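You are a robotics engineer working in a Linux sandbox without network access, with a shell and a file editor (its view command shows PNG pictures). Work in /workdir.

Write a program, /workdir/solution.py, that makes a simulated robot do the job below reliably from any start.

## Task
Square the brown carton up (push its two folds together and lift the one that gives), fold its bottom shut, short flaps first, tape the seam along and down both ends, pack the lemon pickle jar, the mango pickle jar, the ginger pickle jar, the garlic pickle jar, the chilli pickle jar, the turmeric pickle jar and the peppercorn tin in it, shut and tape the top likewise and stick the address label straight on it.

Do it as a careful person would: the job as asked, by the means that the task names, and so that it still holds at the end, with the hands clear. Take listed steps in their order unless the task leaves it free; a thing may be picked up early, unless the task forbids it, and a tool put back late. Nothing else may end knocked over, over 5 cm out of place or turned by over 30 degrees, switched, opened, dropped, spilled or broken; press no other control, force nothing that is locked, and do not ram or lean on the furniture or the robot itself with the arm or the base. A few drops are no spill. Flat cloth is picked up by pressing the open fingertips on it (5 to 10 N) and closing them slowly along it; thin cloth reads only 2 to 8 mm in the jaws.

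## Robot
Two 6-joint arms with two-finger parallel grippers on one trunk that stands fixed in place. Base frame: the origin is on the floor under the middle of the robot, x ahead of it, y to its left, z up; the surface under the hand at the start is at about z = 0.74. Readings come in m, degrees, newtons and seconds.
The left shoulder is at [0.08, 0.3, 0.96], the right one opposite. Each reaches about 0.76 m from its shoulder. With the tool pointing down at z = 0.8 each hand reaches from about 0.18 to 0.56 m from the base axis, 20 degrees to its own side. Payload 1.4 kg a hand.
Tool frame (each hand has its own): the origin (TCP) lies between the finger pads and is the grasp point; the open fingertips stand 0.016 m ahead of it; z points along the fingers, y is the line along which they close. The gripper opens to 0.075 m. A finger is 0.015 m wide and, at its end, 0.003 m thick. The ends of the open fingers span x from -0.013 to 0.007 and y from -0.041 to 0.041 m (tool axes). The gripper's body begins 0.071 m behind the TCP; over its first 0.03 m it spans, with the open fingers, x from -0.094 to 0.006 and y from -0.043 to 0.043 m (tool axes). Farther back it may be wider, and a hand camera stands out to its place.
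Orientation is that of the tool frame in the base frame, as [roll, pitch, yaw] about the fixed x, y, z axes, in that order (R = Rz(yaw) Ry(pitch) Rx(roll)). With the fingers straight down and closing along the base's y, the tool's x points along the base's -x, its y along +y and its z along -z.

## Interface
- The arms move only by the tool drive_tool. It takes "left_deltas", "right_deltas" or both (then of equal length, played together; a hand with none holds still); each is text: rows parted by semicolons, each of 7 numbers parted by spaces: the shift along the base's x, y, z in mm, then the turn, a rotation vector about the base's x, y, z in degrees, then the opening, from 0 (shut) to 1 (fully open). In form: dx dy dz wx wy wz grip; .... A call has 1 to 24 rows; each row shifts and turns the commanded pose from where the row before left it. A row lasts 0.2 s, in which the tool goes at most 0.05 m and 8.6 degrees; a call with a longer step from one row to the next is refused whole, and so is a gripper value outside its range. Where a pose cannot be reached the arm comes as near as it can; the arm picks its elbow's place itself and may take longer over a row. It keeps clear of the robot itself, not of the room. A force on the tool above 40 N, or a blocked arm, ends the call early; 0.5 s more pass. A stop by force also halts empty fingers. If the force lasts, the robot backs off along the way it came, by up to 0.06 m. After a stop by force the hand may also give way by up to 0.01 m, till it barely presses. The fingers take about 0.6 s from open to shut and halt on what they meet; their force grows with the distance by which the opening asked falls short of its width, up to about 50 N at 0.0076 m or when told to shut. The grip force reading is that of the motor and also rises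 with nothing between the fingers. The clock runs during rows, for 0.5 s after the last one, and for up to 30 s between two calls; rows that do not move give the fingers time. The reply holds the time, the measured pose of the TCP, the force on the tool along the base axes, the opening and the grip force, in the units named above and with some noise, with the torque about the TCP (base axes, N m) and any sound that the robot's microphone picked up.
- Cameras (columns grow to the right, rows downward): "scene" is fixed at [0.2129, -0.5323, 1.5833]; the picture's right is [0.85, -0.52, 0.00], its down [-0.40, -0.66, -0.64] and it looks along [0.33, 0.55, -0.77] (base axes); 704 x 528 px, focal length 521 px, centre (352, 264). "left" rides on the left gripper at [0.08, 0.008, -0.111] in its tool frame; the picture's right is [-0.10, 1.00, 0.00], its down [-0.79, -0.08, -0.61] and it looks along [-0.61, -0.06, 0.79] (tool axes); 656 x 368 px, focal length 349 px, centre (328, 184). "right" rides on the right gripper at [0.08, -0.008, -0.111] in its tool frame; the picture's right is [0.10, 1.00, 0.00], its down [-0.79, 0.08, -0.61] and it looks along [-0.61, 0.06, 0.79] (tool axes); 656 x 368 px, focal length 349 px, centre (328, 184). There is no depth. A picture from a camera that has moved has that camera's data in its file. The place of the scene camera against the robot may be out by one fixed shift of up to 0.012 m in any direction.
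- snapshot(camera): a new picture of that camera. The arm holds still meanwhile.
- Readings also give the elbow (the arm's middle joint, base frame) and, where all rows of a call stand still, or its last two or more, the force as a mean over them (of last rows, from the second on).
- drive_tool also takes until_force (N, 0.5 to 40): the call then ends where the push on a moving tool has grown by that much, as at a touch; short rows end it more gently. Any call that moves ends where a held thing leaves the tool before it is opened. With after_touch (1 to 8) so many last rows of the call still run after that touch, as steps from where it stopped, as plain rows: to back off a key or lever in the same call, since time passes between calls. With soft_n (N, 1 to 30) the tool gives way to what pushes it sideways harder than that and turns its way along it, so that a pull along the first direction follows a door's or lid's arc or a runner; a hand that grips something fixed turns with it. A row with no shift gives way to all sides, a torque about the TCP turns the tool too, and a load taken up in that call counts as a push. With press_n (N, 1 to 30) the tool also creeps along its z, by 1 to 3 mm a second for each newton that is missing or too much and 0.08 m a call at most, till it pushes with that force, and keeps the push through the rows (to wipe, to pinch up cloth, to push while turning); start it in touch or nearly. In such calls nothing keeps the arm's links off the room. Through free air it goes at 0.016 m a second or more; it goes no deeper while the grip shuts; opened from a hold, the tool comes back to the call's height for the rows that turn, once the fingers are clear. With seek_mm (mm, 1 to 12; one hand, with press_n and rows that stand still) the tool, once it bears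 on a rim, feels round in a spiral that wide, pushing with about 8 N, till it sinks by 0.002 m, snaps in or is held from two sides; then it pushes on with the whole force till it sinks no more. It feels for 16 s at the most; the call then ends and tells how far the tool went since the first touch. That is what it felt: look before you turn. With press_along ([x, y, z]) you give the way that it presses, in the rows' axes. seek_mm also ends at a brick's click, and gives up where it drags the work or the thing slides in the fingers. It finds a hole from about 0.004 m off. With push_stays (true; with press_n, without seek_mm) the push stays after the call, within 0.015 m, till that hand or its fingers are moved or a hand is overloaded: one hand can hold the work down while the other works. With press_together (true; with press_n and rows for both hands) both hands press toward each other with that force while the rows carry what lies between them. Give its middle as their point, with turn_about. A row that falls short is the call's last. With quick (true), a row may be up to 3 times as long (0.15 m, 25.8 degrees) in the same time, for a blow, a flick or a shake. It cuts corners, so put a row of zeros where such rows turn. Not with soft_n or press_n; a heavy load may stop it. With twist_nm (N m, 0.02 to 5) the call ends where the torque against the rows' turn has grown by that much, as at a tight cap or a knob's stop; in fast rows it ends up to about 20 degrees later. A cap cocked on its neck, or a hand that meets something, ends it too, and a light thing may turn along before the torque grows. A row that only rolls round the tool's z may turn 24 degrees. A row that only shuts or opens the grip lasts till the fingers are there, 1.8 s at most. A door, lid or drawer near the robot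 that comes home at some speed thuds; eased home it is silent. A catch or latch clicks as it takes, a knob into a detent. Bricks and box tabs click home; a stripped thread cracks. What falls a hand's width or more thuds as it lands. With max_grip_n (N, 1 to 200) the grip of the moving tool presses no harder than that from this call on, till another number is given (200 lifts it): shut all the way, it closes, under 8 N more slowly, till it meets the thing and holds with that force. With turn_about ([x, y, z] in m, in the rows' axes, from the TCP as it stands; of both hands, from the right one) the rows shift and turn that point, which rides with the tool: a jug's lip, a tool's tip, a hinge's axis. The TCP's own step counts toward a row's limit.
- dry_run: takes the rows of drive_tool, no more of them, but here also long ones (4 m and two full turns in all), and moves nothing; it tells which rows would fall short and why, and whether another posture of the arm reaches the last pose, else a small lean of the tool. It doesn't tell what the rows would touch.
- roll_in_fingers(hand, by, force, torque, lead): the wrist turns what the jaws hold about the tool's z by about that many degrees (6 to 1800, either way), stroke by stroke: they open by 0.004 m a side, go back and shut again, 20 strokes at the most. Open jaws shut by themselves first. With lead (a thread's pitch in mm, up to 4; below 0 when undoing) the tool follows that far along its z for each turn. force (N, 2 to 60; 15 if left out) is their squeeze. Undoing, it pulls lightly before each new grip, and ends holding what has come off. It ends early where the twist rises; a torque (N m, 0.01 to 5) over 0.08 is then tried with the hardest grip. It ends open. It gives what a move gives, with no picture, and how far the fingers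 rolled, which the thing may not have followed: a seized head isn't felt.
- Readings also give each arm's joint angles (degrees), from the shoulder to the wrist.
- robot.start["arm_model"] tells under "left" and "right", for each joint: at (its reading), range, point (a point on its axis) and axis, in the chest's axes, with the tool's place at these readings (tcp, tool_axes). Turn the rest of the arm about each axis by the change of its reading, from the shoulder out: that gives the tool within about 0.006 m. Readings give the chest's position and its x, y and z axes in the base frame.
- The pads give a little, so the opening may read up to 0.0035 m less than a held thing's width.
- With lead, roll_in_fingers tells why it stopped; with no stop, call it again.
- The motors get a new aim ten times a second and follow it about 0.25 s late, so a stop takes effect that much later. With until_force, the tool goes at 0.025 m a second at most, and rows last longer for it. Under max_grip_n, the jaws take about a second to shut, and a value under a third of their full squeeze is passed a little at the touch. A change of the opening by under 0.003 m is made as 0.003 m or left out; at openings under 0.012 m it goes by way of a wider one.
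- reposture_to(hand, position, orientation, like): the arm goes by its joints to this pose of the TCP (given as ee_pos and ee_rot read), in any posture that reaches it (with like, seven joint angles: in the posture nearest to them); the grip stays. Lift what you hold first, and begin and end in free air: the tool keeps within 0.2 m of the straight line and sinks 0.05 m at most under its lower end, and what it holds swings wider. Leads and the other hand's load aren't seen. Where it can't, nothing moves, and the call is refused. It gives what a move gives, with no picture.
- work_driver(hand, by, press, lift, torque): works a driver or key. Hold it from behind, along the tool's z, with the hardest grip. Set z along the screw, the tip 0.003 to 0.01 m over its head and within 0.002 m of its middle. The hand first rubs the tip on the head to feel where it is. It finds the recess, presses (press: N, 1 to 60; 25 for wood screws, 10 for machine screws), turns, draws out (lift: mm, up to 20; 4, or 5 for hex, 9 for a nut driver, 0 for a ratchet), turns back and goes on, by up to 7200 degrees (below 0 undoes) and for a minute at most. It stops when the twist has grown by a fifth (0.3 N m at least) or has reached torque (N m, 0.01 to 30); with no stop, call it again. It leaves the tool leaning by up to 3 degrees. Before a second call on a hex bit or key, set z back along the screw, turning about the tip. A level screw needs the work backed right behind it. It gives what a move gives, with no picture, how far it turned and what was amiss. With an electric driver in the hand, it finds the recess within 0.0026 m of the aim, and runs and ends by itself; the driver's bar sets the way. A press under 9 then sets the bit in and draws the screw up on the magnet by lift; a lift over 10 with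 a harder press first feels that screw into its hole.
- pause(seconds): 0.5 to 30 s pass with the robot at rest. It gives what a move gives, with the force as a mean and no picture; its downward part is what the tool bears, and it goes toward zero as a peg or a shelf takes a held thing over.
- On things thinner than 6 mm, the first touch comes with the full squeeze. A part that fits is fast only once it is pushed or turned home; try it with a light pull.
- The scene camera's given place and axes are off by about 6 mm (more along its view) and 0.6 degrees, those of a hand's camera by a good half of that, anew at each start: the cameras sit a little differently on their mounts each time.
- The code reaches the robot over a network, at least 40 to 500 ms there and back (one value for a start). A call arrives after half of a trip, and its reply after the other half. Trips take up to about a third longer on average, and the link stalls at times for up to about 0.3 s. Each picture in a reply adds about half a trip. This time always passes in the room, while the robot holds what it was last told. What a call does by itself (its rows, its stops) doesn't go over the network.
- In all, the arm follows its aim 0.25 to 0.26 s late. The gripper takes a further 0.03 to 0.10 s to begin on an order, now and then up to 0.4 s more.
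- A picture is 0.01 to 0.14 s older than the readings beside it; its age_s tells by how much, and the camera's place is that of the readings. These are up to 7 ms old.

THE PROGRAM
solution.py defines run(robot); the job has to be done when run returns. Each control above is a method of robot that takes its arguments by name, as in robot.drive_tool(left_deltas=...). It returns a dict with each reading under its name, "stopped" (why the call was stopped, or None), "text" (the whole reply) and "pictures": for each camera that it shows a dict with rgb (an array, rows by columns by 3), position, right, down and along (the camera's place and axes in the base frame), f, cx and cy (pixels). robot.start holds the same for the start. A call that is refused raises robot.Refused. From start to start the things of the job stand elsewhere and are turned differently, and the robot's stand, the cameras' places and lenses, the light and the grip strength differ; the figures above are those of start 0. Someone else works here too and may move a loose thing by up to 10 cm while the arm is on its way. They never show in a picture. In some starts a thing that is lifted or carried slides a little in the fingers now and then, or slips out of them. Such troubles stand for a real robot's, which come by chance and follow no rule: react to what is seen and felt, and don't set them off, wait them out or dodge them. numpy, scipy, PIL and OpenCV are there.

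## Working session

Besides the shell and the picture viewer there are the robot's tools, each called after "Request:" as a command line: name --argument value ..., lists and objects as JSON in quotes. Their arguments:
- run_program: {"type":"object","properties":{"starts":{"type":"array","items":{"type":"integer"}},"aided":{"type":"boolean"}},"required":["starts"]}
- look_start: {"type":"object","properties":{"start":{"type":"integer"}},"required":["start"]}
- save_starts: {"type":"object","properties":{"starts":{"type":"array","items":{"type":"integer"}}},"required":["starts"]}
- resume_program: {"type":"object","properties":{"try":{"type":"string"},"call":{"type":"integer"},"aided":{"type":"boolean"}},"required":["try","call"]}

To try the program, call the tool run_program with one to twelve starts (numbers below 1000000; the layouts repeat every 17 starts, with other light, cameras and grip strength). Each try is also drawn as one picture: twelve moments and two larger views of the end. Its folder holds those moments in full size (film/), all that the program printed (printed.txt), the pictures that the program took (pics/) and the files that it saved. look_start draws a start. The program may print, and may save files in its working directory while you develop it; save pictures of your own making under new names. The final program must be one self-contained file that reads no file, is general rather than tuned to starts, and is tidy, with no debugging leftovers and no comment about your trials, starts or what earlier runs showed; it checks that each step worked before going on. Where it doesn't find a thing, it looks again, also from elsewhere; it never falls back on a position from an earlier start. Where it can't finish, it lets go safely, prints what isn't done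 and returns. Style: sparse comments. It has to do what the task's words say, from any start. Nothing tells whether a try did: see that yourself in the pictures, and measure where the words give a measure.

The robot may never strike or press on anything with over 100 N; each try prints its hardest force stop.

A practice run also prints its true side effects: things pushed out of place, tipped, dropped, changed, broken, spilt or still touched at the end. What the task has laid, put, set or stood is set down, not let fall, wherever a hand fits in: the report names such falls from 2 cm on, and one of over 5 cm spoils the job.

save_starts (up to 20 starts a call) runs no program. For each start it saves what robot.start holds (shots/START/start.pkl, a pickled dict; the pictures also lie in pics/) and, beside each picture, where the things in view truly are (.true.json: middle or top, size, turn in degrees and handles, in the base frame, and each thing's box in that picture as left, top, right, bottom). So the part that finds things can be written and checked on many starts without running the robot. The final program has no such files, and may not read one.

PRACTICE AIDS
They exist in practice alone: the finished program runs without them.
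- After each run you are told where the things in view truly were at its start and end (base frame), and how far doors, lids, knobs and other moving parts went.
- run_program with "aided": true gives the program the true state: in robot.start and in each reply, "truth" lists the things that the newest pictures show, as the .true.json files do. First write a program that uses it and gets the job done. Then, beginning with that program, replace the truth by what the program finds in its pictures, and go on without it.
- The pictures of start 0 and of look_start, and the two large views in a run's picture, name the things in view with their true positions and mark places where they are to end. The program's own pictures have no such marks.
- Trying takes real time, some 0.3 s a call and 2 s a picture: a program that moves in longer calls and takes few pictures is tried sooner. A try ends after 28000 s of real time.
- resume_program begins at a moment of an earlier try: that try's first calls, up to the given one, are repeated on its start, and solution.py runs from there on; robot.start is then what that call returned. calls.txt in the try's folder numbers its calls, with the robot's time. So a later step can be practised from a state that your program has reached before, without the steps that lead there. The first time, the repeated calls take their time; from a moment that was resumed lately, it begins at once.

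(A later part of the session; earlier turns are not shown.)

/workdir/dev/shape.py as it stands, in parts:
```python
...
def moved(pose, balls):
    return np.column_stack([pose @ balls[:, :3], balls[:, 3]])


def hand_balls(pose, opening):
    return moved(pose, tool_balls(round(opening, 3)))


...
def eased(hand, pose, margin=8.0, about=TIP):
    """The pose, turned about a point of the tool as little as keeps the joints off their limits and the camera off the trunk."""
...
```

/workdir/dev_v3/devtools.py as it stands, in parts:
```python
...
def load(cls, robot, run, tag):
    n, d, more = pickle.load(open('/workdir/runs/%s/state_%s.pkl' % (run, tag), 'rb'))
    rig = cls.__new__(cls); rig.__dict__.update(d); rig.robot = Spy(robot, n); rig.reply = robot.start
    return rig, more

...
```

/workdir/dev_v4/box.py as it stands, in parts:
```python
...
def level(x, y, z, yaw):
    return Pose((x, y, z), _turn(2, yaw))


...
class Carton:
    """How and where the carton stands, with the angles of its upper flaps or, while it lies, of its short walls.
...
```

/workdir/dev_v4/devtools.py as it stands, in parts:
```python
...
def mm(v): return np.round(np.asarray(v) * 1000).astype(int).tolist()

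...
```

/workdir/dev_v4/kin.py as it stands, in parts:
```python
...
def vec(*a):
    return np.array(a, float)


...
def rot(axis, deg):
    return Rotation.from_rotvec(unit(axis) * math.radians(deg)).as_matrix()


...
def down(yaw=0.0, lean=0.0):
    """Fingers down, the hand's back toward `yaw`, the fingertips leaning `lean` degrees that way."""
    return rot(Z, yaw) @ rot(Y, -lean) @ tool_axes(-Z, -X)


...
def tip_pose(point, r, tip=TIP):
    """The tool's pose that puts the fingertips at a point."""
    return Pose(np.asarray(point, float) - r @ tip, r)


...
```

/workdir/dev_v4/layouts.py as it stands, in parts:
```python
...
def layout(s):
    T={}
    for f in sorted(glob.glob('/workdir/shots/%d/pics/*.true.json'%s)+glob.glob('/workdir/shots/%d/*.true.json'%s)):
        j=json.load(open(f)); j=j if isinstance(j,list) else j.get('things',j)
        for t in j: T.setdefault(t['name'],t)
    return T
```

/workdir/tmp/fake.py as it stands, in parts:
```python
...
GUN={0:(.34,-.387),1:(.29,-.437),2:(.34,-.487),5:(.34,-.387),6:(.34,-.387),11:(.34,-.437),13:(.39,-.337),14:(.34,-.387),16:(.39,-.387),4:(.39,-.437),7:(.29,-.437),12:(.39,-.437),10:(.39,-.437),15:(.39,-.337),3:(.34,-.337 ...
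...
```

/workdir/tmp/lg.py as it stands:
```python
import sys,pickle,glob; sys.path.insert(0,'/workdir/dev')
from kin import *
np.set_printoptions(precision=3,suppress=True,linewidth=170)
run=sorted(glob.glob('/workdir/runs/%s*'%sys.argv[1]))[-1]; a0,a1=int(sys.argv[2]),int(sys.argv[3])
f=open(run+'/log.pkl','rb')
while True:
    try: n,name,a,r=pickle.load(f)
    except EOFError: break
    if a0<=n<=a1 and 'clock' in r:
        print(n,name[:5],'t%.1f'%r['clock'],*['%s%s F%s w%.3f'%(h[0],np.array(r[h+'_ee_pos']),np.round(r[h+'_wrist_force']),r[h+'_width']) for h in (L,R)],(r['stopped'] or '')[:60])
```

```bash
cd /workdir; cat tmp/fake.py
```

```text
import sys,pickle,time,traceback; sys.path.insert(0,'/workdir/dev')
from job import *
from layouts import layout
np.set_printoptions(precision=3,suppress=True,linewidth=170)
GUN={0:(.34,-.387),1:(.29,-.437),2:(.34,-.487),5:(.34,-.387),6:(.34,-.387),11:(.34,-.437),13:(.39,-.337),14:(.34,-.387),16:(.39,-.387),4:(.39,-.437),7:(.29,-.437),12:(.39,-.437),10:(.39,-.437),15:(.39,-.337),3:(.34,-.337)}
class Fake:
    class Refused(Exception): pass
    def __init__(s,start):
        st=pickle.load(open('/workdir/shots/%d/start.pkl'%start,'rb')); s.clock=0; s.low=99
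        s.p={h:Pose(st[h+'_ee_pos'],Rotation.from_euler('xyz',st[h+'_ee_rot'],degrees=True).as_matrix()) for h in (L,R)}; s.w={L:.075,R:.075}; s.obj={L:0,R:0}; s.start=s.reply()
    def reply(s):
        d={'clock':s.clock,'stopped':None,'text':''}
        for h in (L,R):
            d[h+'_ee_pos']=s.p[h].p; d[h+'_ee_rot']=Rotation.from_matrix(s.p[h].r).as_euler('xyz',degrees=True); d[h+'_joint angles']=reading_from_joints(h,ik(h,s.p[h])[0]); d[h+'_width']=max(s.w[h],s.obj[h])
        return d
    def drive_tool(s,**a):
        rows={h:[np.array(r.split(),float) for r in a[h+'_deltas'].split(';')] for h in (L,R) if h+'_deltas' in a}
        for i in range(len(next(iter(rows.values())))):
            for h in rows:
                r=rows[h][i]; s.p[h]=Pose(s.p[h].p+r[:3]/1000,rexp(np.radians(r[3:6]))@s.p[h].r); s.w[h]=r[6]*.075; s.low=min(s.low,ik(h,s.p[h])[1])
            s.clock+=.2
        s.clock+=.8
        return s.reply()
    def reposture_to(s,**a): return s.reply()
import job; job.lid_near=lambda v,n,t:t
class Sim(Job):
    def __init__(s,start):
        super().__init__(Fake(start)); s.T=layout(start); s.n=start; s.moves=[]
    def survey(s):
        for pair in zip(SURVEY[L][::-1], SURVEY[R]):
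            s.travel({h: Pose(point, hand_axes(*axes)) for h, (point, axes) in zip((L, R), pair)}, grip={L: 0, R: 0}, rest=1)
        T=s.T; c=T.get('brown carton') or {'centre':[.43,-.02],'yaw':-85}
        s.carton=Carton(LYING,(*c['centre'][:2],c['yaw']+180),[2]); s.guesses=[s.carton]
        s.jars={n:vec(*T[n]['centre'][:2],TOPS[n]) for n in GOODS}; l=T['address label']
        s.label=level(*l['centre'][:2],LABEL_Z,l['yaw']+90); s.gun=level(*GUN.get(s.n,(.34,-.387)),.769,0); s.fence()
    def look(s,name): return None
    def note_lids(s,view,lost=None): return dict(s.jars)
    def find_gun(s,views,guess=None): pass
    def find_label(s,views): pass
    def fit_carton(s,views,guesses): s.guesses=[s.carton]; return True
    def report(s,*a): pass
    def take(s,hand,name,lean):
        s.robot.obj[hand]=.045; s.moves.append('%s%s%d'%(hand[0].upper()*(hand==R),name[:2],lean)); return super().take(hand,name,lean)
    def jaws(s,h,g,force=200):
        if g: s.robot.obj[h]=0
        elif force==200: s.robot.obj[h]=.021 if h==R else .003
        super().jaws(h,g,force)
    def stand_up(s): s.robot.obj[L]=.003; super().stand_up()
    def roll_tape(s): super().roll_tape(); s.heard='snap'
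    def push_over(s,flaps,**k):
        try: super().push_over(flaps,**k)
        except Trouble as e:
            if 'give' not in str(e): raise
def go(n):
    s=Sim(n); t=time.time(); out=[]
    for what,step in STEPS:
        s.robot.low=99
        try: getattr(s,step.__name__)()
        except Trouble as e:
            tb=[f for f in traceback.extract_tb(e.__traceback__) if 'job.py' in f.filename]
            out.append('FAIL %s: %s %s'%(what,e,[f.lineno for f in tb])); break
        if s.robot.low<2: out.append('%s %.0f'%(step.__name__,s.robot.low))
    return '%d cpu %.0f robot %.0f %s | %s'%(n,time.time()-t,s.robot.clock,' '.join(s.moves),'; '.join(out))
if __name__=='__main__':
    from multiprocessing import Pool
    with Pool(2) as p:
        for r in p.imap(go,[int(a) for a in sys.argv[1:]] or range(17)): print(r,flush=True)
```

Request:
run_program --starts '[0,3,16,13]' --aided true

```text
start 0: the program ran to its end; ended at 120 s after 85 calls; force stops 0; side effects: none; picture: runs/087_start0/film.png
truly, at the start (base frame, m): brown carton middle [0.401, 0.014, 0.742], turned -78.0 degrees; lemon pickle jar middle [0.308, 0.204, 0.775], turned 126.0 degrees; brown carton inside top [0.36, 0.005, 0.824], turned -78.0 degrees; mango pickle jar middle [0.564, 0.45, 0.775], turned 49.0 degrees; ginger pickle jar middle [0.432, 0.452, 0.775], turned 179.0 degrees; garlic pickle jar middle [0.304, 0.289, 0.775], turned 35.0 degrees; chilli pickle jar middle [0.623, 0.077, 0.775], turned -30.0 degrees; turmeric pickle jar middle [0.412, 0.331, 0.775], turned 7.0 degrees; peppercorn tin middle [0.55, 0.165, 0.766], turned -175.0 degrees; address label middle [0.766, -0.304, 0.815], turned -66.0 degrees; brown carton left bottom flap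 middle [0.312, 0.026, 0.748], turned to 0.0 degrees (shut 90.0, open 0.0); brown carton front bottom flap middle [0.315, -0.004, 0.742], turned to -0.0 degrees (shut 90.0, open 0.0); brown carton back bottom flap middle [0.349, -0.161, 0.751], turned to 0.0 degrees (shut 90.0, open 0.0); brown carton left wall middle [0.395, 0.044, 0.748], turned to 2.0 degrees (shut 90.0, open 0.0); brown carton right bottom flap middle [0.359, -0.189, 0.745], turned to -0.0 degrees (shut 90.0, open 0.0); brown carton back wall middle [0.435, -0.142, 0.751], turned to 178.0 degrees (shut 90.0, open 0.0)
truly, at the end (base frame, m): brown carton middle [0.402, 0.014, 0.742], turned -78.0 degrees; lemon pickle jar middle [0.519, 0.321, 0.775], turned 135.0 degrees; brown carton inside top [0.361, 0.005, 0.823], turned -78.0 degrees; mango pickle jar middle [0.564, 0.45, 0.775], turned 49.0 degrees; ginger pickle jar middle [0.432, 0.452, 0.775], turned 179.0 degrees; garlic pickle jar middle [0.304, 0.289, 0.775], turned 35.0 degrees; chilli pickle jar middle [0.498, 0.401, 0.775], turned -26.0 degrees; turmeric pickle jar middle [0.412, 0.331, 0.775], turned 7.0 degrees; peppercorn tin middle [0.55, 0.165, 0.766], turned -175.0 degrees; address label middle [0.766, -0.304, 0.815], turned -66.0 degrees; red tape gun middle [0.433, -0.371, 0.769], turned 0.0 degrees; lemon half middle [0.435, -0.585, 0.757], turned -90.0 degrees; lemon coaster middle [0.435, -0.585, 0.743], turned -90.0 degrees; brown carton back bottom flap middle [0.349, -0.161, 0.751], turned to 0.0 degrees (shut 90.0, open 0.0); brown carton back wall middle [0.436, -0.142, 0.751], turned to 178.0 degrees (shut 90.0, open 0.0); wooden plunger middle [0.525, -0.635, 0.765], turned -90.0 degrees
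truly, parts that move: brown carton left bottom flap turns from 90 (shut) to 0 (open) degrees: 0 at the start, 0 to 0 on the way, 0 at the end; brown carton front bottom flap turns from 90 (shut) to 0 (open) degrees: -0 at the start, -0 to -0 on the way, 0 at the end; brown carton back bottom flap turns from 90 (shut) to 0 (open) degrees: 0 at the start, 0 to 0 on the way, 0 at the end; brown carton left wall turns from 90 (shut) to 0 (open) degrees: 2 at the start, 2 to 2 on the way, 2 at the end; brown carton right bottom flap turns from 90 (shut) to 0 (open) degrees: -0 at the start, -0 to -0 on the way, -0 at the end; brown carton back wall turns from 90 (shut) to 0 (open) degrees: 178 at the start, 178 to 178 on the way, 178 at the end; brown carton left top flap turns from 90 (shut) to 0 (open) degrees: 0 at the start, 0 to 0 on the way, 0 at the end; brown carton front top flap turns from 90 (shut) to 0 (open) degrees: -0 at the start, -0 to -0 on the way, 0 at the end
ABORTED

start 3: the program ran to its end; ended at 97 s after 72 calls; force stops 1, the hardest at 40 N; side effects: none; picture: runs/087_start3/film.png
truly, at the start (base frame, m): brown carton middle [0.365, 0.053, 0.742], turned -57.0 degrees; lemon pickle jar middle [0.65, -0.012, 0.775], turned 153.0 degrees; brown carton inside top [0.33, 0.031, 0.823], turned -57.0 degrees; mango pickle jar middle [0.331, 0.281, 0.775], turned -77.0 degrees; ginger pickle jar middle [0.423, 0.238, 0.775], turned 60.0 degrees; garlic pickle jar middle [0.454, 0.375, 0.775], turned 16.0 degrees; chilli pickle jar middle [0.622, 0.294, 0.775], turned -133.0 degrees; turmeric pickle jar middle [0.539, 0.199, 0.775], turned 169.0 degrees; peppercorn tin middle [0.65, 0.205, 0.766], turned 170.0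 degrees; address label middle [0.667, -0.34, 0.815], turned -90.0 degrees; brown carton front bottom flap middle [0.291, 0.005, 0.742], turned to 0.0 degrees (shut 90.0, open 0.0); brown carton left bottom flap middle [0.278, 0.033, 0.748], turned to 0.0 degrees (shut 90.0, open 0.0); brown carton back bottom flap middle [0.377, -0.129, 0.751], turned to 0.0 degrees (shut 90.0, open 0.0); brown carton left wall middle [0.349, 0.079, 0.748], turned to 2.0 degrees (shut 90.0, open 0.0); brown carton left top flap middle [0.421, 0.124, 0.748], turned to 0.0 degrees (shut 90.0, open 0.0); brown carton back wall middle [0.452, -0.081, 0.751], turned to 178.0 degrees (shut 90.0, open 0.0)
truly, at the end (base frame, m): brown carton middle [0.365, 0.053, 0.742], turned -57.0 degrees; lemon pickle jar middle [0.492, 0.43, 0.775], turned -115.0 degrees; brown carton inside top [0.33, 0.031, 0.823], turned -57.0 degrees; mango pickle jar middle [0.378, 0.398, 0.775], turned -71.0 degrees; ginger pickle jar middle [0.515, 0.32, 0.775], turned 72.0 degrees; garlic pickle jar middle [0.454, 0.375, 0.775], turned 16.0 degrees; chilli pickle jar middle [0.622, 0.294, 0.775], turned -133.0 degrees; turmeric pickle jar middle [0.539, 0.199, 0.775], turned 169.0 degrees; peppercorn tin middle [0.65, 0.205, 0.766], turned 170.0 degrees; address label middle [0.667, -0.34, 0.815], turned -90.0 degrees; brown carton right wall middle [0.468, -0.107, 0.745], turned to 2.0 degrees (shut 90.0, open 0.0); brown carton right top flap middle [0.539, -0.061, 0.745], turned to -0.0 degrees (shut 90.0, open 0.0); brown carton back wall middle [0.452, -0.081, 0.751], turned to 178.0 degrees (shut 90.0, open 0.0); brown carton left wall middle [0.349, 0.079, 0.748], turned to 2.0 degrees (shut 90.0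, open 0.0); brown carton left top flap middle [0.421, 0.124, 0.748], turned to 0.0 degrees (shut 90.0, open 0.0); brown carton back top flap middle [0.526, -0.033, 0.751], turned to 0.0 degrees (shut 90.0, open 0.0)
truly, parts that move: brown carton front bottom flap turns from 90 (shut) to 0 (open) degrees: 0 at the start, 0 to 0 on the way, 0 at the end; brown carton left bottom flap turns from 90 (shut) to 0 (open) degrees: 0 at the start, 0 to 0 on the way, 0 at the end; brown carton back bottom flap turns from 90 (shut) to 0 (open) degrees: 0 at the start, 0 to 0 on the way, 0 at the end; brown carton left wall turns from 90 (shut) to 0 (open) degrees: 2 at the start, 2 to 2 on the way, 2 at the end; brown carton left top flap turns from 90 (shut) to 0 (open) degrees: 0 at the start, 0 to 0 on the way, 0 at the end; brown carton back wall turns from 90 (shut) to 0 (open) degrees: 178 at the start, 178 to 178 on the way, 178 at the end; brown carton front top flap turns from 90 (shut) to 0 (open) degrees: 0 at the start, 0 to 0 on the way, 0 at the end; brown carton back top flap turns from 90 (shut) to 0 (open) degrees: 0 at the start, 0 to 0 on the way, 0 at the end
ABORTED

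start 16: the program ran to its end; ended at 203 s after 149 calls; force stops 0; side effects: none; picture: runs/087_start16/film.png
truly, at the start (base frame, m): brown carton middle [0.485, 0.03, 0.742], turned -90.0 degrees; lemon pickle jar middle [0.614, 0.384, 0.775], turned -97.0 degrees; brown carton inside top [0.443, 0.03, 0.823], turned -90.0 degrees; mango pickle jar middle [0.659, 0.267, 0.775], turned -32.0 degrees; ginger pickle jar middle [0.664, 0.148, 0.775], turned 95.0 degrees; garlic pickle jar middle [0.4, 0.392, 0.775], turned -12.0 degrees; chilli pickle jar middle [0.47, 0.221, 0.775], turned 180.0 degrees; turmeric pickle jar middle [0.373, 0.186, 0.775], turned 87.0 degrees; peppercorn tin middle [0.652, -0.042, 0.766], turned -121.0 degrees; address label middle [0.7, -0.31, 0.815], turned -90.0 degrees; brown carton front bottom flap middle [0.396, 0.03, 0.742], turned to 0.0 degrees (shut 90.0, open 0.0); brown carton back bottom flap middle [0.396, -0.13, 0.751], turned to 0.0 degrees (shut 90.0, open 0.0); brown carton left bottom flap middle [0.4, 0.06, 0.748], turned to 0.0 degrees (shut 90.0, open 0.0); brown carton right bottom flap middle [0.4, -0.16, 0.745], turned to -0.0 degrees (shut 90.0, open 0.0); brown carton back wall middle [0.485, -0.13, 0.751], turned to 178.0 degrees (shut 90.0, open 0.0); brown carton left wall middle [0.485, 0.06, 0.748], turned to 2.0 degrees (shut 90.0, open 0.0)
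truly, at the end (base frame, m): brown carton middle [0.329, -0.154, 0.869], turned -48.0 degrees; lemon pickle jar middle [0.614, 0.384, 0.775], turned -97.0 degrees; brown carton inside top [0.389, -0.099, 0.911], turned -48.0 degrees; mango pickle jar middle [0.659, 0.267, 0.775], turned -32.0 degrees; ginger pickle jar middle [0.664, 0.148, 0.775], turned 95.0 degrees; garlic pickle jar middle [0.4, 0.392, 0.775], turned -12.0 degrees; chilli pickle jar middle [0.475, 0.418, 0.775], turned 176.0 degrees; turmeric pickle jar middle [0.435, 0.299, 0.775], turned 106.0 degrees; peppercorn tin middle [0.509, 0.355, 0.766], turned -67.0 degrees; address label middle [0.7, -0.31, 0.815], turned -90.0 degrees; brown carton right bottom flap middle [0.44, -0.153, 0.912], turned to 91.5 degrees (shut 90.0, open 0.0); brown carton front bottom flap middle [0.351, -0.133, 0.944], turned to 48.9 degrees (shut 90.0, open 0.0); brown carton right wall middle [0.467, -0.184, 0.869], turned to 87.6 degrees (shut 90.0, open 0.0); red tape gun middle [0.453, -0.365, 0.769], turned 57.0 degrees; brown carton back bottom flap middle [0.441, -0.061, 0.953], turned to 26.6 degrees (shut 90.0, open 0.0); brown carton right top flap middle [0.467, -0.184, 0.784], turned to 0.0 degrees (shut 90.0, open 0.0)
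truly, parts that move: brown carton front bottom flap turns from 90 (shut) to 0 (open) degrees: 0 at the start, -0.7 to 90.3 on the way, 48.9 at the end; brown carton back bottom flap turns from 90 (shut) to 0 (open) degrees: 0 at the start, -12.9 to 53.3 on the way, 26.6 at the end; brown carton left bottom flap turns from 90 (shut) to 0 (open) degrees: 0 at the start, -0.1 to 166.3 on the way, 91.3 at the end; brown carton right bottom flap turns from 90 (shut) to 0 (open) degrees: -0 at the start, -0 to 167.7 on the way, 91.5 at the end; brown carton back wall turns from 90 (shut) to 0 (open) degrees: 178 at the start, 45 to 178 on the way, 92.4 at the end; brown carton left wall turns from 90 (shut) to 0 (open) degrees: 2 at the start, 2 to 135.1 on the way, 87.6 at the end; brown carton right wall turns from 90 (shut) to 0 (open) degrees: 2 at the start, 2 to 135.1 on the way, 87.6 at the end; brown carton right top flap turns from 90 (shut) to 0 (open) degrees: -0 at the start, -0 to -0 on the way, 0 at the end
ABORTED

start 13: the program ran to its end; ended at 173 s after 109 calls; force stops 0; side effects: none; picture: runs/087_start13/film.png
truly, at the start (base frame, m): brown carton middle [0.43, 0.059, 0.742], turned -88.0 degrees; lemon pickle jar middle [0.362, 0.248, 0.775], turned -55.0 degrees; brown carton inside top [0.388, 0.058, 0.824], turned -88.0 degrees; mango pickle jar middle [0.551, 0.419, 0.775], turned -158.0 degrees; ginger pickle jar middle [0.49, 0.27, 0.775], turned -89.0 degrees; garlic pickle jar middle [0.608, 0.16, 0.775], turned -86.0 degrees; chilli pickle jar middle [0.606, 0.021, 0.775], turned 163.0 degrees; turmeric pickle jar middle [0.644, 0.373, 0.775], turned 103.0 degrees; peppercorn tin middle [0.686,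 0.144, 0.766], turned -139.0 degrees; address label middle [0.7, -0.26, 0.815], turned -90.0 degrees; brown carton back bottom flap middle [0.346, -0.103, 0.751], turned to 0.0 degrees (shut 90.0, open 0.0); brown carton right bottom flap middle [0.35, -0.133, 0.745], turned to -0.0 degrees (shut 90.0, open 0.0); brown carton front bottom flap middle [0.341, 0.057, 0.742], turned to -0.0 degrees (shut 90.0, open 0.0); brown carton left bottom flap middle [0.344, 0.087, 0.748], turned to 0.0 degrees (shut 90.0, open 0.0); brown carton back wall middle [0.434, -0.101, 0.751], turned to 178.0 degrees (shut 90.0, open 0.0); brown carton left wall middle [0.429, 0.089, 0.748], turned to 2.0 degrees (shut 90.0, open 0.0)
truly, at the end (base frame, m): brown carton middle [0.43, 0.054, 0.742], turned -88.0 degrees; lemon pickle jar middle [0.36, 0.4, 0.775], turned -42.0 degrees; brown carton inside top [0.387, 0.052, 0.823], turned -88.0 degrees; mango pickle jar middle [0.551, 0.419, 0.775], turned -158.0 degrees; ginger pickle jar middle [0.517, 0.354, 0.775], turned -168.0 degrees; garlic pickle jar middle [0.608, 0.16, 0.775], turned -86.0 degrees; chilli pickle jar middle [0.461, 0.398, 0.775], turned -155.0 degrees; turmeric pickle jar middle [0.644, 0.373, 0.775], turned 103.0 degrees; peppercorn tin middle [0.686, 0.144, 0.766], turned -139.0 degrees; address label middle [0.7, -0.26, 0.815], turned -90.0 degrees; red tape gun middle [0.483, -0.322, 0.769], turned 0.0 degrees; lemon half middle [0.485, -0.535, 0.757], turned -90.0 degrees; slatted press cage middle [0.395, -0.6, 0.768], turned -90.0 degrees; lemon coaster middle [0.485, -0.535, 0.743], turned -90.0 degrees; brown carton left bottom flap middle [0.344, 0.081, 0.748], turned to 0.0 degrees (shut 90.0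, open 0.0); wooden plunger middle [0.575, -0.585, 0.765], turned -90.0 degrees
truly, parts that move: brown carton back bottom flap turns from 90 (shut) to 0 (open) degrees: 0 at the start, 0 to 0 on the way, 0 at the end; brown carton right bottom flap turns from 90 (shut) to 0 (open) degrees: -0 at the start, -0 to -0 on the way, -0 at the end; brown carton front bottom flap turns from 90 (shut) to 0 (open) degrees: -0 at the start, -0 to -0 on the way, 0 at the end; brown carton left bottom flap turns from 90 (shut) to 0 (open) degrees: 0 at the start, 0 to 0 on the way, 0 at the end; brown carton back wall turns from 90 (shut) to 0 (open) degrees: 178 at the start, 178 to 178 on the way, 178 at the end; brown carton left wall turns from 90 (shut) to 0 (open) degrees: 2 at the start, 2 to 2 on the way, 2 at the end; brown carton right wall turns from 90 (shut) to 0 (open) degrees: 2 at the start, 2 to 2 on the way, 2 at the end; brown carton right top flap turns from 90 (shut) to 0 (open) degrees: -0 at the start, -0 to -0 on the way, -0 at the end
ABORTED
```

```bash
cd /workdir; for s in 0 3 13 16; do echo "--- $s"; tail -n +6 runs/087_start$s/notes.txt | cut -c1-170; done; tail -14 runs/087_start0/moves.txt
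```

```text
--- 0
#22 lid chilli lean 36 was [-3, -4] now [-1, -3]
#36 lid lemon  lean 0 was [-2, -1] now [-2, -1]
#50 carton lying [398, 10] [102.   2.] share 0.97 ERR [-3, -4] 0.1 true [2.]
#54 miss 0.0012
#56 arc 0 0.3014 0.7554 0.7608 moved [4, 3] [2.]
#58 arc 8 0.2659 0.7636 0.7784 moved [4, 3] [2.]
#60 arc 14 0.2251 0.7739 0.8003 moved [4, 3] [2.]
#62 arc 25 0.2553 0.7655 0.82 moved [4, 3] [2.]
#64 arc 45 0.2872 0.751 0.8603 moved [4, 3] [2.]
#66 arc 45 0.2997 0.7501 0.8587 moved [4, 3] [2.]
#68 arc 60 0.2867 0.7501 0.8831 moved [4, 4] [2.]
#70 arc 80 0.2685 0.7495 0.9052 moved [4, 4] [2.]
#72 arc 102 0.2101 0.7493 0.8575 moved [4, 4] [2.]
#75 arc 140 0.2845 0.9562 0.7996 moved [4, 4] [2.]
#77 arc 100 0.3145 0.9563 0.912 moved [4, 4] [2.]
#82 carton lying [397, 10] [102.  -1.] share 0.98 ERR [-5, -4] 0.1 true [2.]
!! #82 the carton does not stay square [206]
--- 3
#22 lid lemon  lean 46 was [-1, -2] now [3, -1]
#36 lid ginger lean 0 was [0, 1] now [0, 1]
#49 lid mango  lean 0 was [-53, 5] now None
#52 lid mango  lean 0 was [0, 0] now [0, 1]
#67 carton lying [363, 55] [124.   1.] share 0.98 ERR [-2, 2] 0.6 true [2.]
!! #69 stopped in row 3 (left hand): the force on the tool passed its limit at 40 N (the readings are from after the stop); the commanded pose is now the measured one [18
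--- 13
#22 lid chilli lean 36 was [-2, -1] now [-5, 1]
#36 lid ginger lean 0 was [-2, 1] now [-3, 0]
#50 lid lemon  lean 0 was [-2, 1] now [-3, 0]
#59 lid lemon  lean 0 was [-6, 4] now [-3, -1]
#74 carton lying [426, 58] [92.  2.] share 0.99 ERR [-4, -1] 0.1 true [2.]
#78 miss 0.0002
#80 arc 0 0.3067 0.7504 0.7695 moved [3, -6] [2.]
#82 arc 8 0.2684 0.7586 0.7929 moved [3, -6] [2.]
#84 arc 14 0.2315 0.7673 0.8122 moved [3, -6] [2.]
#86 arc 25 0.2658 0.7551 0.8304 moved [3, -6] [2.]
#88 arc 45 0.2893 0.7494 0.8644 moved [3, -5] [2.]
#90 arc 45 0.3038 0.7486 0.8639 moved [4, -5] [2.]
#92 arc 60 0.2918 0.7484 0.8885 moved [4, -4] [2.]
#94 arc 80 0.2809 0.7416 0.9026 moved [4, -4] [2.]
#96 arc 102 0.2207 0.7416 0.8574 moved [4, -4] [2.]
#99 arc 140 0.2875 0.9555 0.7951 moved [4, -4] [2.]
#101 arc 100 0.3121 0.9557 0.917 moved [4, -4] [2.]
#106 carton lying [426, 54] [92. -0.] share 0.97
!! #106 the carton does not stay square [206]
--- 16
#22 lid pepper lean 54 was [1, -4] now [4, -4]
#36 lid chilli lean 0 was [1, 1] now [2, 0]
#50 lid turmer lean 0 was [1, 2] now [1, 0]
#65 carton lying [488, 29] [89.  2.] share 0.99 ERR [3, -1] -0.7 true [2.]
#69 miss 0.0013
#71 arc 0 0.3759 0.7424 0.7515 moved [-2, 15] [2.]
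#73 arc 8 0.372 0.7428 0.7694 moved [-2, 15] [8.]
#75 arc 14 0.3664 0.7433 0.7908 moved [-3, 15] [16.]
#77 arc 25 0.3613 0.7427 0.8184 moved [-3, 15] [27.]
#79 arc 45 0.3429 0.7425 0.8658 moved [-3, 15] [49.]
#81 arc 45 0.3444 0.7421 0.8661 moved [-3, 15] [49.]
#83 arc 60 0.3259 0.7421 0.8881 moved [-3, 15] [63.]
#85 arc 80 0.2947 0.7422 0.9047 moved [-3, 14] [81.]
#87 arc 102 0.2328 0.7421 0.8977 moved [-4, 9] [112.]
#90 arc 140 0.2829 0.9558 0.8726 moved [-16, -47] [135.]
#92 arc 100 0.3097 0.956 0.9132 moved [-3, -1] [99.]
#97 carton lying [487, 31] [87. 90.] share 0.96 ERR [2, 3] -0.4 true [91.]
== 2 stand it bottom up: call 97 t 127
#100 flap 0.0026
#109 carton bottom up [443, -50] [127.  -1.  13.   1.  -1.] share 0.94 ERR [1, 1] 0.7 true [-0. -0.  0. nan]
== 3 lay the tape gun ready: call 109 t 149
#112 gun [391, -389] 1 share 0.95 ERR [1, -2] 1.1
#116 handle 0.0218
#123 gun [416, -454] 58 share 0.94 ERR [-2, -1] 1.0
== 4 fold the short bottom flaps: call 123 t 165
#130 carton bottom up [445, -55] [128.  90.  90.  -0.  -1.] share 0.96 ERR [0, 2] -0.1 true [91. 92. -1. nan]
== 5 fold the long bottom flaps: call 130 t 178
#146 carton bottom up [392, -99] [131.  85.  85.  42.  27.] share 0.96 ERR [-1, 3] 0.4 true [nan 92. 49. 27.]
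!! #146 the flaps do not stay folded [323, 314]
#55 l tip[378, 110, 755] miss[-3, -1, -2] w0 r tip[427, -157, 782] miss[0, 2, -1] w75
#57 l tip[377, 99, 764] miss[-1, -3, 0] w0 r tip[417, -134, 802] miss[1, 4, 5] w75
#59 l tip[379, 87, 774] miss[-1, -3, 0] w0 r tip[409, -108, 826] miss[-2, 2, 4] w75
#61 l tip[375, 96, 766] miss[1, 2, -3] w0 r tip[416, -121, 844] miss[0, 0, 2] w75
#63 l tip[372, 110, 751] miss[2, 2, 0] w0 r tip[419, -119, 881] miss[-1, 2, 0] w75
#65 l tip[372, 112, 750] miss[0, 8, -5] w0 r tip[422, -130, 878] miss[1, -2, 1] w75
#67 l tip[372, 113, 750] miss[0, 8, -6] w0 r tip[417, -104, 902] miss[0, 1, 0] w75
#69 l tip[372, 118, 749] miss[-1, 10, -10] w0 r tip[411, -63, 922] miss[-1, -1, -4] w75
#71 r tip[373, -25, 858] miss[1, 1, 1] w75
#73 l tip[314, 239, 956] miss[3, 0, 4] w0
#74 r tip[358, 44, 798] miss[0, 0, 1] w75
#76 r tip[404, -19, 914] miss[0, -1, 2] w75
#78 r tip[426, -118, 952] miss[-1, 1, 3] w75
#79 l tip[265, 296, 1093] miss[-2, 2, -3] w0 r tip[411, -392, 1089] miss[0, 0, 1] w0
```

```bash
cd /workdir/tmp; grep -A4 "^#51 " ../runs/087_start0/moves.txt; grep -A3 "^#75 " ../runs/087_start13/moves.txt;  tail -3 ../runs/087_start3/moves.txt; python lg.py 087_start3 68 69 | cut -c1-200; cat > t.py <<'E'
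from w import *
from fake import GUN,layout
pad = vec(-0.003, -0.0375, 0.016)
def gunclear(gun,balls):
    c=gun@REEL; d=balls[:,:3]-c
    roll=(np.hypot(np.maximum(np.hypot(d[:,0],d[:,1])-0.06,0),np.maximum(d[:,2],0))-balls[:,3]).min()
    return min(roll,gap(balls,moved(gun,GUN_BALLS[[0,1,2,3,10,11,12]])))
for n in range(17):
    T=layout(n); c=T.get('brown carton')
    if not c: continue
    base=Carton(LYING,(*c['centre'][:2],c['yaw']+180),[2]).frame; gun=level(*GUN.get(n,(.34,-.387)),.769,0); out=[]
    for lean,aside,off in ((25,0,.018),(16,0,.018),(16,0,.012),(16,0.03,.012),(16,-0.03,.012)):
        fold=base@vec(-HALF_L-off-2*HALF_W,aside,0)
        P=eased(R,tip_pose(fold,base.r@rot(Z,-90)@rot(X,lean)@down(),pad),8,pad)
        out.append(int(1000*gunclear(gun,hand_balls(P,0.075))))
    print(n,n in GUN,mm(c['centre'][:2]),c['yaw']+180,out)
E
python t.py
```

```text
#51 l tip[371, 135, 750] miss[1, -3, 2] w0 r tip[449, -237, 767] miss[3, -1, 1] w75
#52 l tip[369, 132, 742] miss[4, -1, -10] w0 r tip[449, -232, 760] miss[2, -6, -12] w74
#53 l tip[367, 131, 743] miss[5, 1, -1] w0 r tip[448, -232, 766] miss[2, 0, 2] w75
#54 l tip[367, 131, 743] miss[3, 1, -6] w0 r tip[441, -200, 769] miss[2, 2, 1] w75
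#55 l tip[378, 110, 755] miss[-3, -1, -2] w0 r tip[427, -157, 782] miss[0, 2, -1] w75
#75 l tip[420, 183, 751] miss[1, -1, 1] w0 r tip[433, -199, 769] miss[2, 3, -1] w74
#76 l tip[419, 181, 741] miss[3, 1, -9] w0 r tip[433, -193, 764] miss[2, -2, -16] w74
#77 l tip[418, 181, 742] miss[4, 1, -1] w0 r tip[433, -191, 769] miss[2, 2, 3] w75
#78 l tip[418, 182, 741] miss[-1, 0, -6] w0 r tip[435, -158, 773] miss[-2, 3, 1] w75
#64 l tip[325, 178, 839] miss[1, -2, 1] w0 r tip[525, -142, 853] miss[2, 0, 3] w74
#68 l tip[322, 178, 751] miss[2, 0, 1] w0 r tip[533, -140, 764] miss[-1, 3, 1] w74
#69 l tip[324, 175, 743] miss[0, 0, 0] w0 r tip[535, -139, 757] miss[0, 0, 0] w74
68 drive t95.8 l[0.313 0.181 0.766] F[0. 1. 1.] w0.000 r[ 0.529 -0.145  0.78 ] F[-9. -1.  1.] w0.074 
69 drive t96.9 l[0.315 0.179 0.758] F[-0.  1. -0.] w0.000 r[ 0.532 -0.144  0.773] F[-1.  0.  1.] w0.074 stopped in row 3 (left hand): the force on the tool passed i
0 True [401, 14] 102.0 [-6, 1, 7, 6, 15]
1 True [396, -11] 80.0 [1, 11, 16, 28, 13]
2 True [435, -70] 90.0 [0, 9, 14, 13, 13]
3 True [365, 53] 123.0 [42, 50, 52, 29, 54]
4 True [450, -48] 83.0 [0, 5, 5, 19, -6]
5 True [403, 38] 111.0 [37, 45, 49, 31, 69]
6 True [435, 30] 90.0 [0, 9, 14, 13, 13]
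7 True [354, 14] 83.0 [28, 39, 44, 59, 35]
8 False [375, -27] 119.0 [10, 15, 17, -9, 42]
9 False [435, 30] 90.0 [0, 9, 14, 13, 13]
10 True [448, -29] 85.0 [0, 6, 9, 24, 5]
12 True [449, -54] 97.0 [-9, -9, -9, -9, -9]
13 True [430, 59] 92.0 [-5, 1, 5, 9, -1]
14 True [385, 60] 121.0 [65, 80, 84, 79, 87]
15 True [438, 56] 108.0 [-4, 3, 8, 0, 20]
16 True [485, 30] 90.0 [0, 9, 14, 13, 13]
```

```bash
cd /workdir/tmp; cat > t.py <<'E'
from w import *
from fake import GUN,layout
pad = vec(-0.003, -0.0375, 0.016)
def gunclear(gun,balls):
    c=gun@REEL; d=balls[:,:3]-c
    roll=(np.hypot(np.maximum(np.hypot(d[:,0],d[:,1])-0.06,0),np.maximum(d[:,2],0))-balls[:,3]).min()
    return min(roll,gap(balls,moved(gun,GUN_BALLS[[0,1,2,3,10,11,12]])))
for n in range(17):
    T=layout(n); c=T.get('brown carton')
    if not c: continue
    base=Carton(LYING,(*c['centre'][:2],c['yaw']+180),[2]).frame; gun=level(*GUN.get(n,(.34,-.387)),.769,0); out=[]
    for lean,yaw,pitch in ((16,0,0),(16,20,0),(16,0,25),(12,0,25),(16,20,20)):
      o=[]
      for aside in (-0.035,0,0.035):
        fold=base@vec(-HALF_L-0.014-2*HALF_W,aside,0.0)
        P=eased(R,tip_pose(fold,base.r@rot(Z,-90+yaw)@rot(Y,-pitch)@rot(X,lean)@down(),pad),8,pad)
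        o.append(int(1000*gunclear(gun,hand_balls(P,0.075))))
      out.append(o)
    print(n,n in GUN,mm((base@(HALF_L*X))[0]),out)
E
python t.py; python - <<'E'
import json,glob
for f in glob.glob('/workdir/shots/*/pics/*.true.json'):
    j=json.load(open(f))
    for t in j['things'] if 'things' in j else list(j.values())[0]:
        if 'gun' in t['name'] and '/12/' in f: print(f,t)
E
```

```text
0 True 378 [[16, 5, 4], [23, 8, 7], [2, 2, 8], [7, 7, 12], [4, 0, 4]]
1 True 415 [[11, 14, 29], [22, 32, 45], [26, 42, 46], [30, 46, 52], [25, 41, 50]]
2 True 435 [[12, 12, 12], [14, 16, 26], [12, 19, 32], [18, 23, 36], [5, 15, 31]]
3 True 305 [[52, 52, 24], [44, 53, 32], [15, 16, 1], [21, 21, 4], [20, 20, 10]]
4 True 463 [[-9, 5, 22], [-1, 10, 29], [12, 37, 59], [15, 40, 64], [7, 31, 52]]
5 True 364 [[71, 48, 27], [56, 57, 34], [41, 27, 14], [49, 31, 19], [21, 24, 15]]
6 True 435 [[12, 12, 12], [14, 16, 26], [12, 19, 32], [18, 23, 36], [5, 15, 31]]
7 True 367 [[33, 42, 58], [50, 62, 75], [53, 58, 134], [58, 64, 134], [54, 66, 74]]
8 False 322 [[45, 16, -9], [50, 24, -7], [8, -4, -9], [9, -3, -9], [20, 5, -9]]
9 False 435 [[12, 12, 12], [14, 16, 26], [12, 19, 32], [18, 23, 36], [5, 15, 31]]
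10 True 458 [[3, 8, 26], [13, 23, 38], [20, 40, 63], [24, 44, 67], [18, 37, 57]]
12 True 436 [[-9, -9, -9], [-9, -9, 2], [-9, -3, 7], [-7, 0, 11], [-9, -8, 6]]
13 True 426 [[-3, 5, 10], [5, 13, 24], [6, 23, 43], [10, 27, 47], [5, 21, 39]]
14 True 328 [[86, 83, 74], [68, 66, 65], [57, 48, 49], [64, 57, 54], [38, 27, 24]]
15 True 404 [[21, 6, -2], [28, 11, 0], [5, -1, -1], [9, 1, 2], [13, -2, -7]]
16 True 485 [[12, 12, 12], [14, 16, 26], [12, 19, 32], [18, 23, 36], [5, 15, 31]]
```

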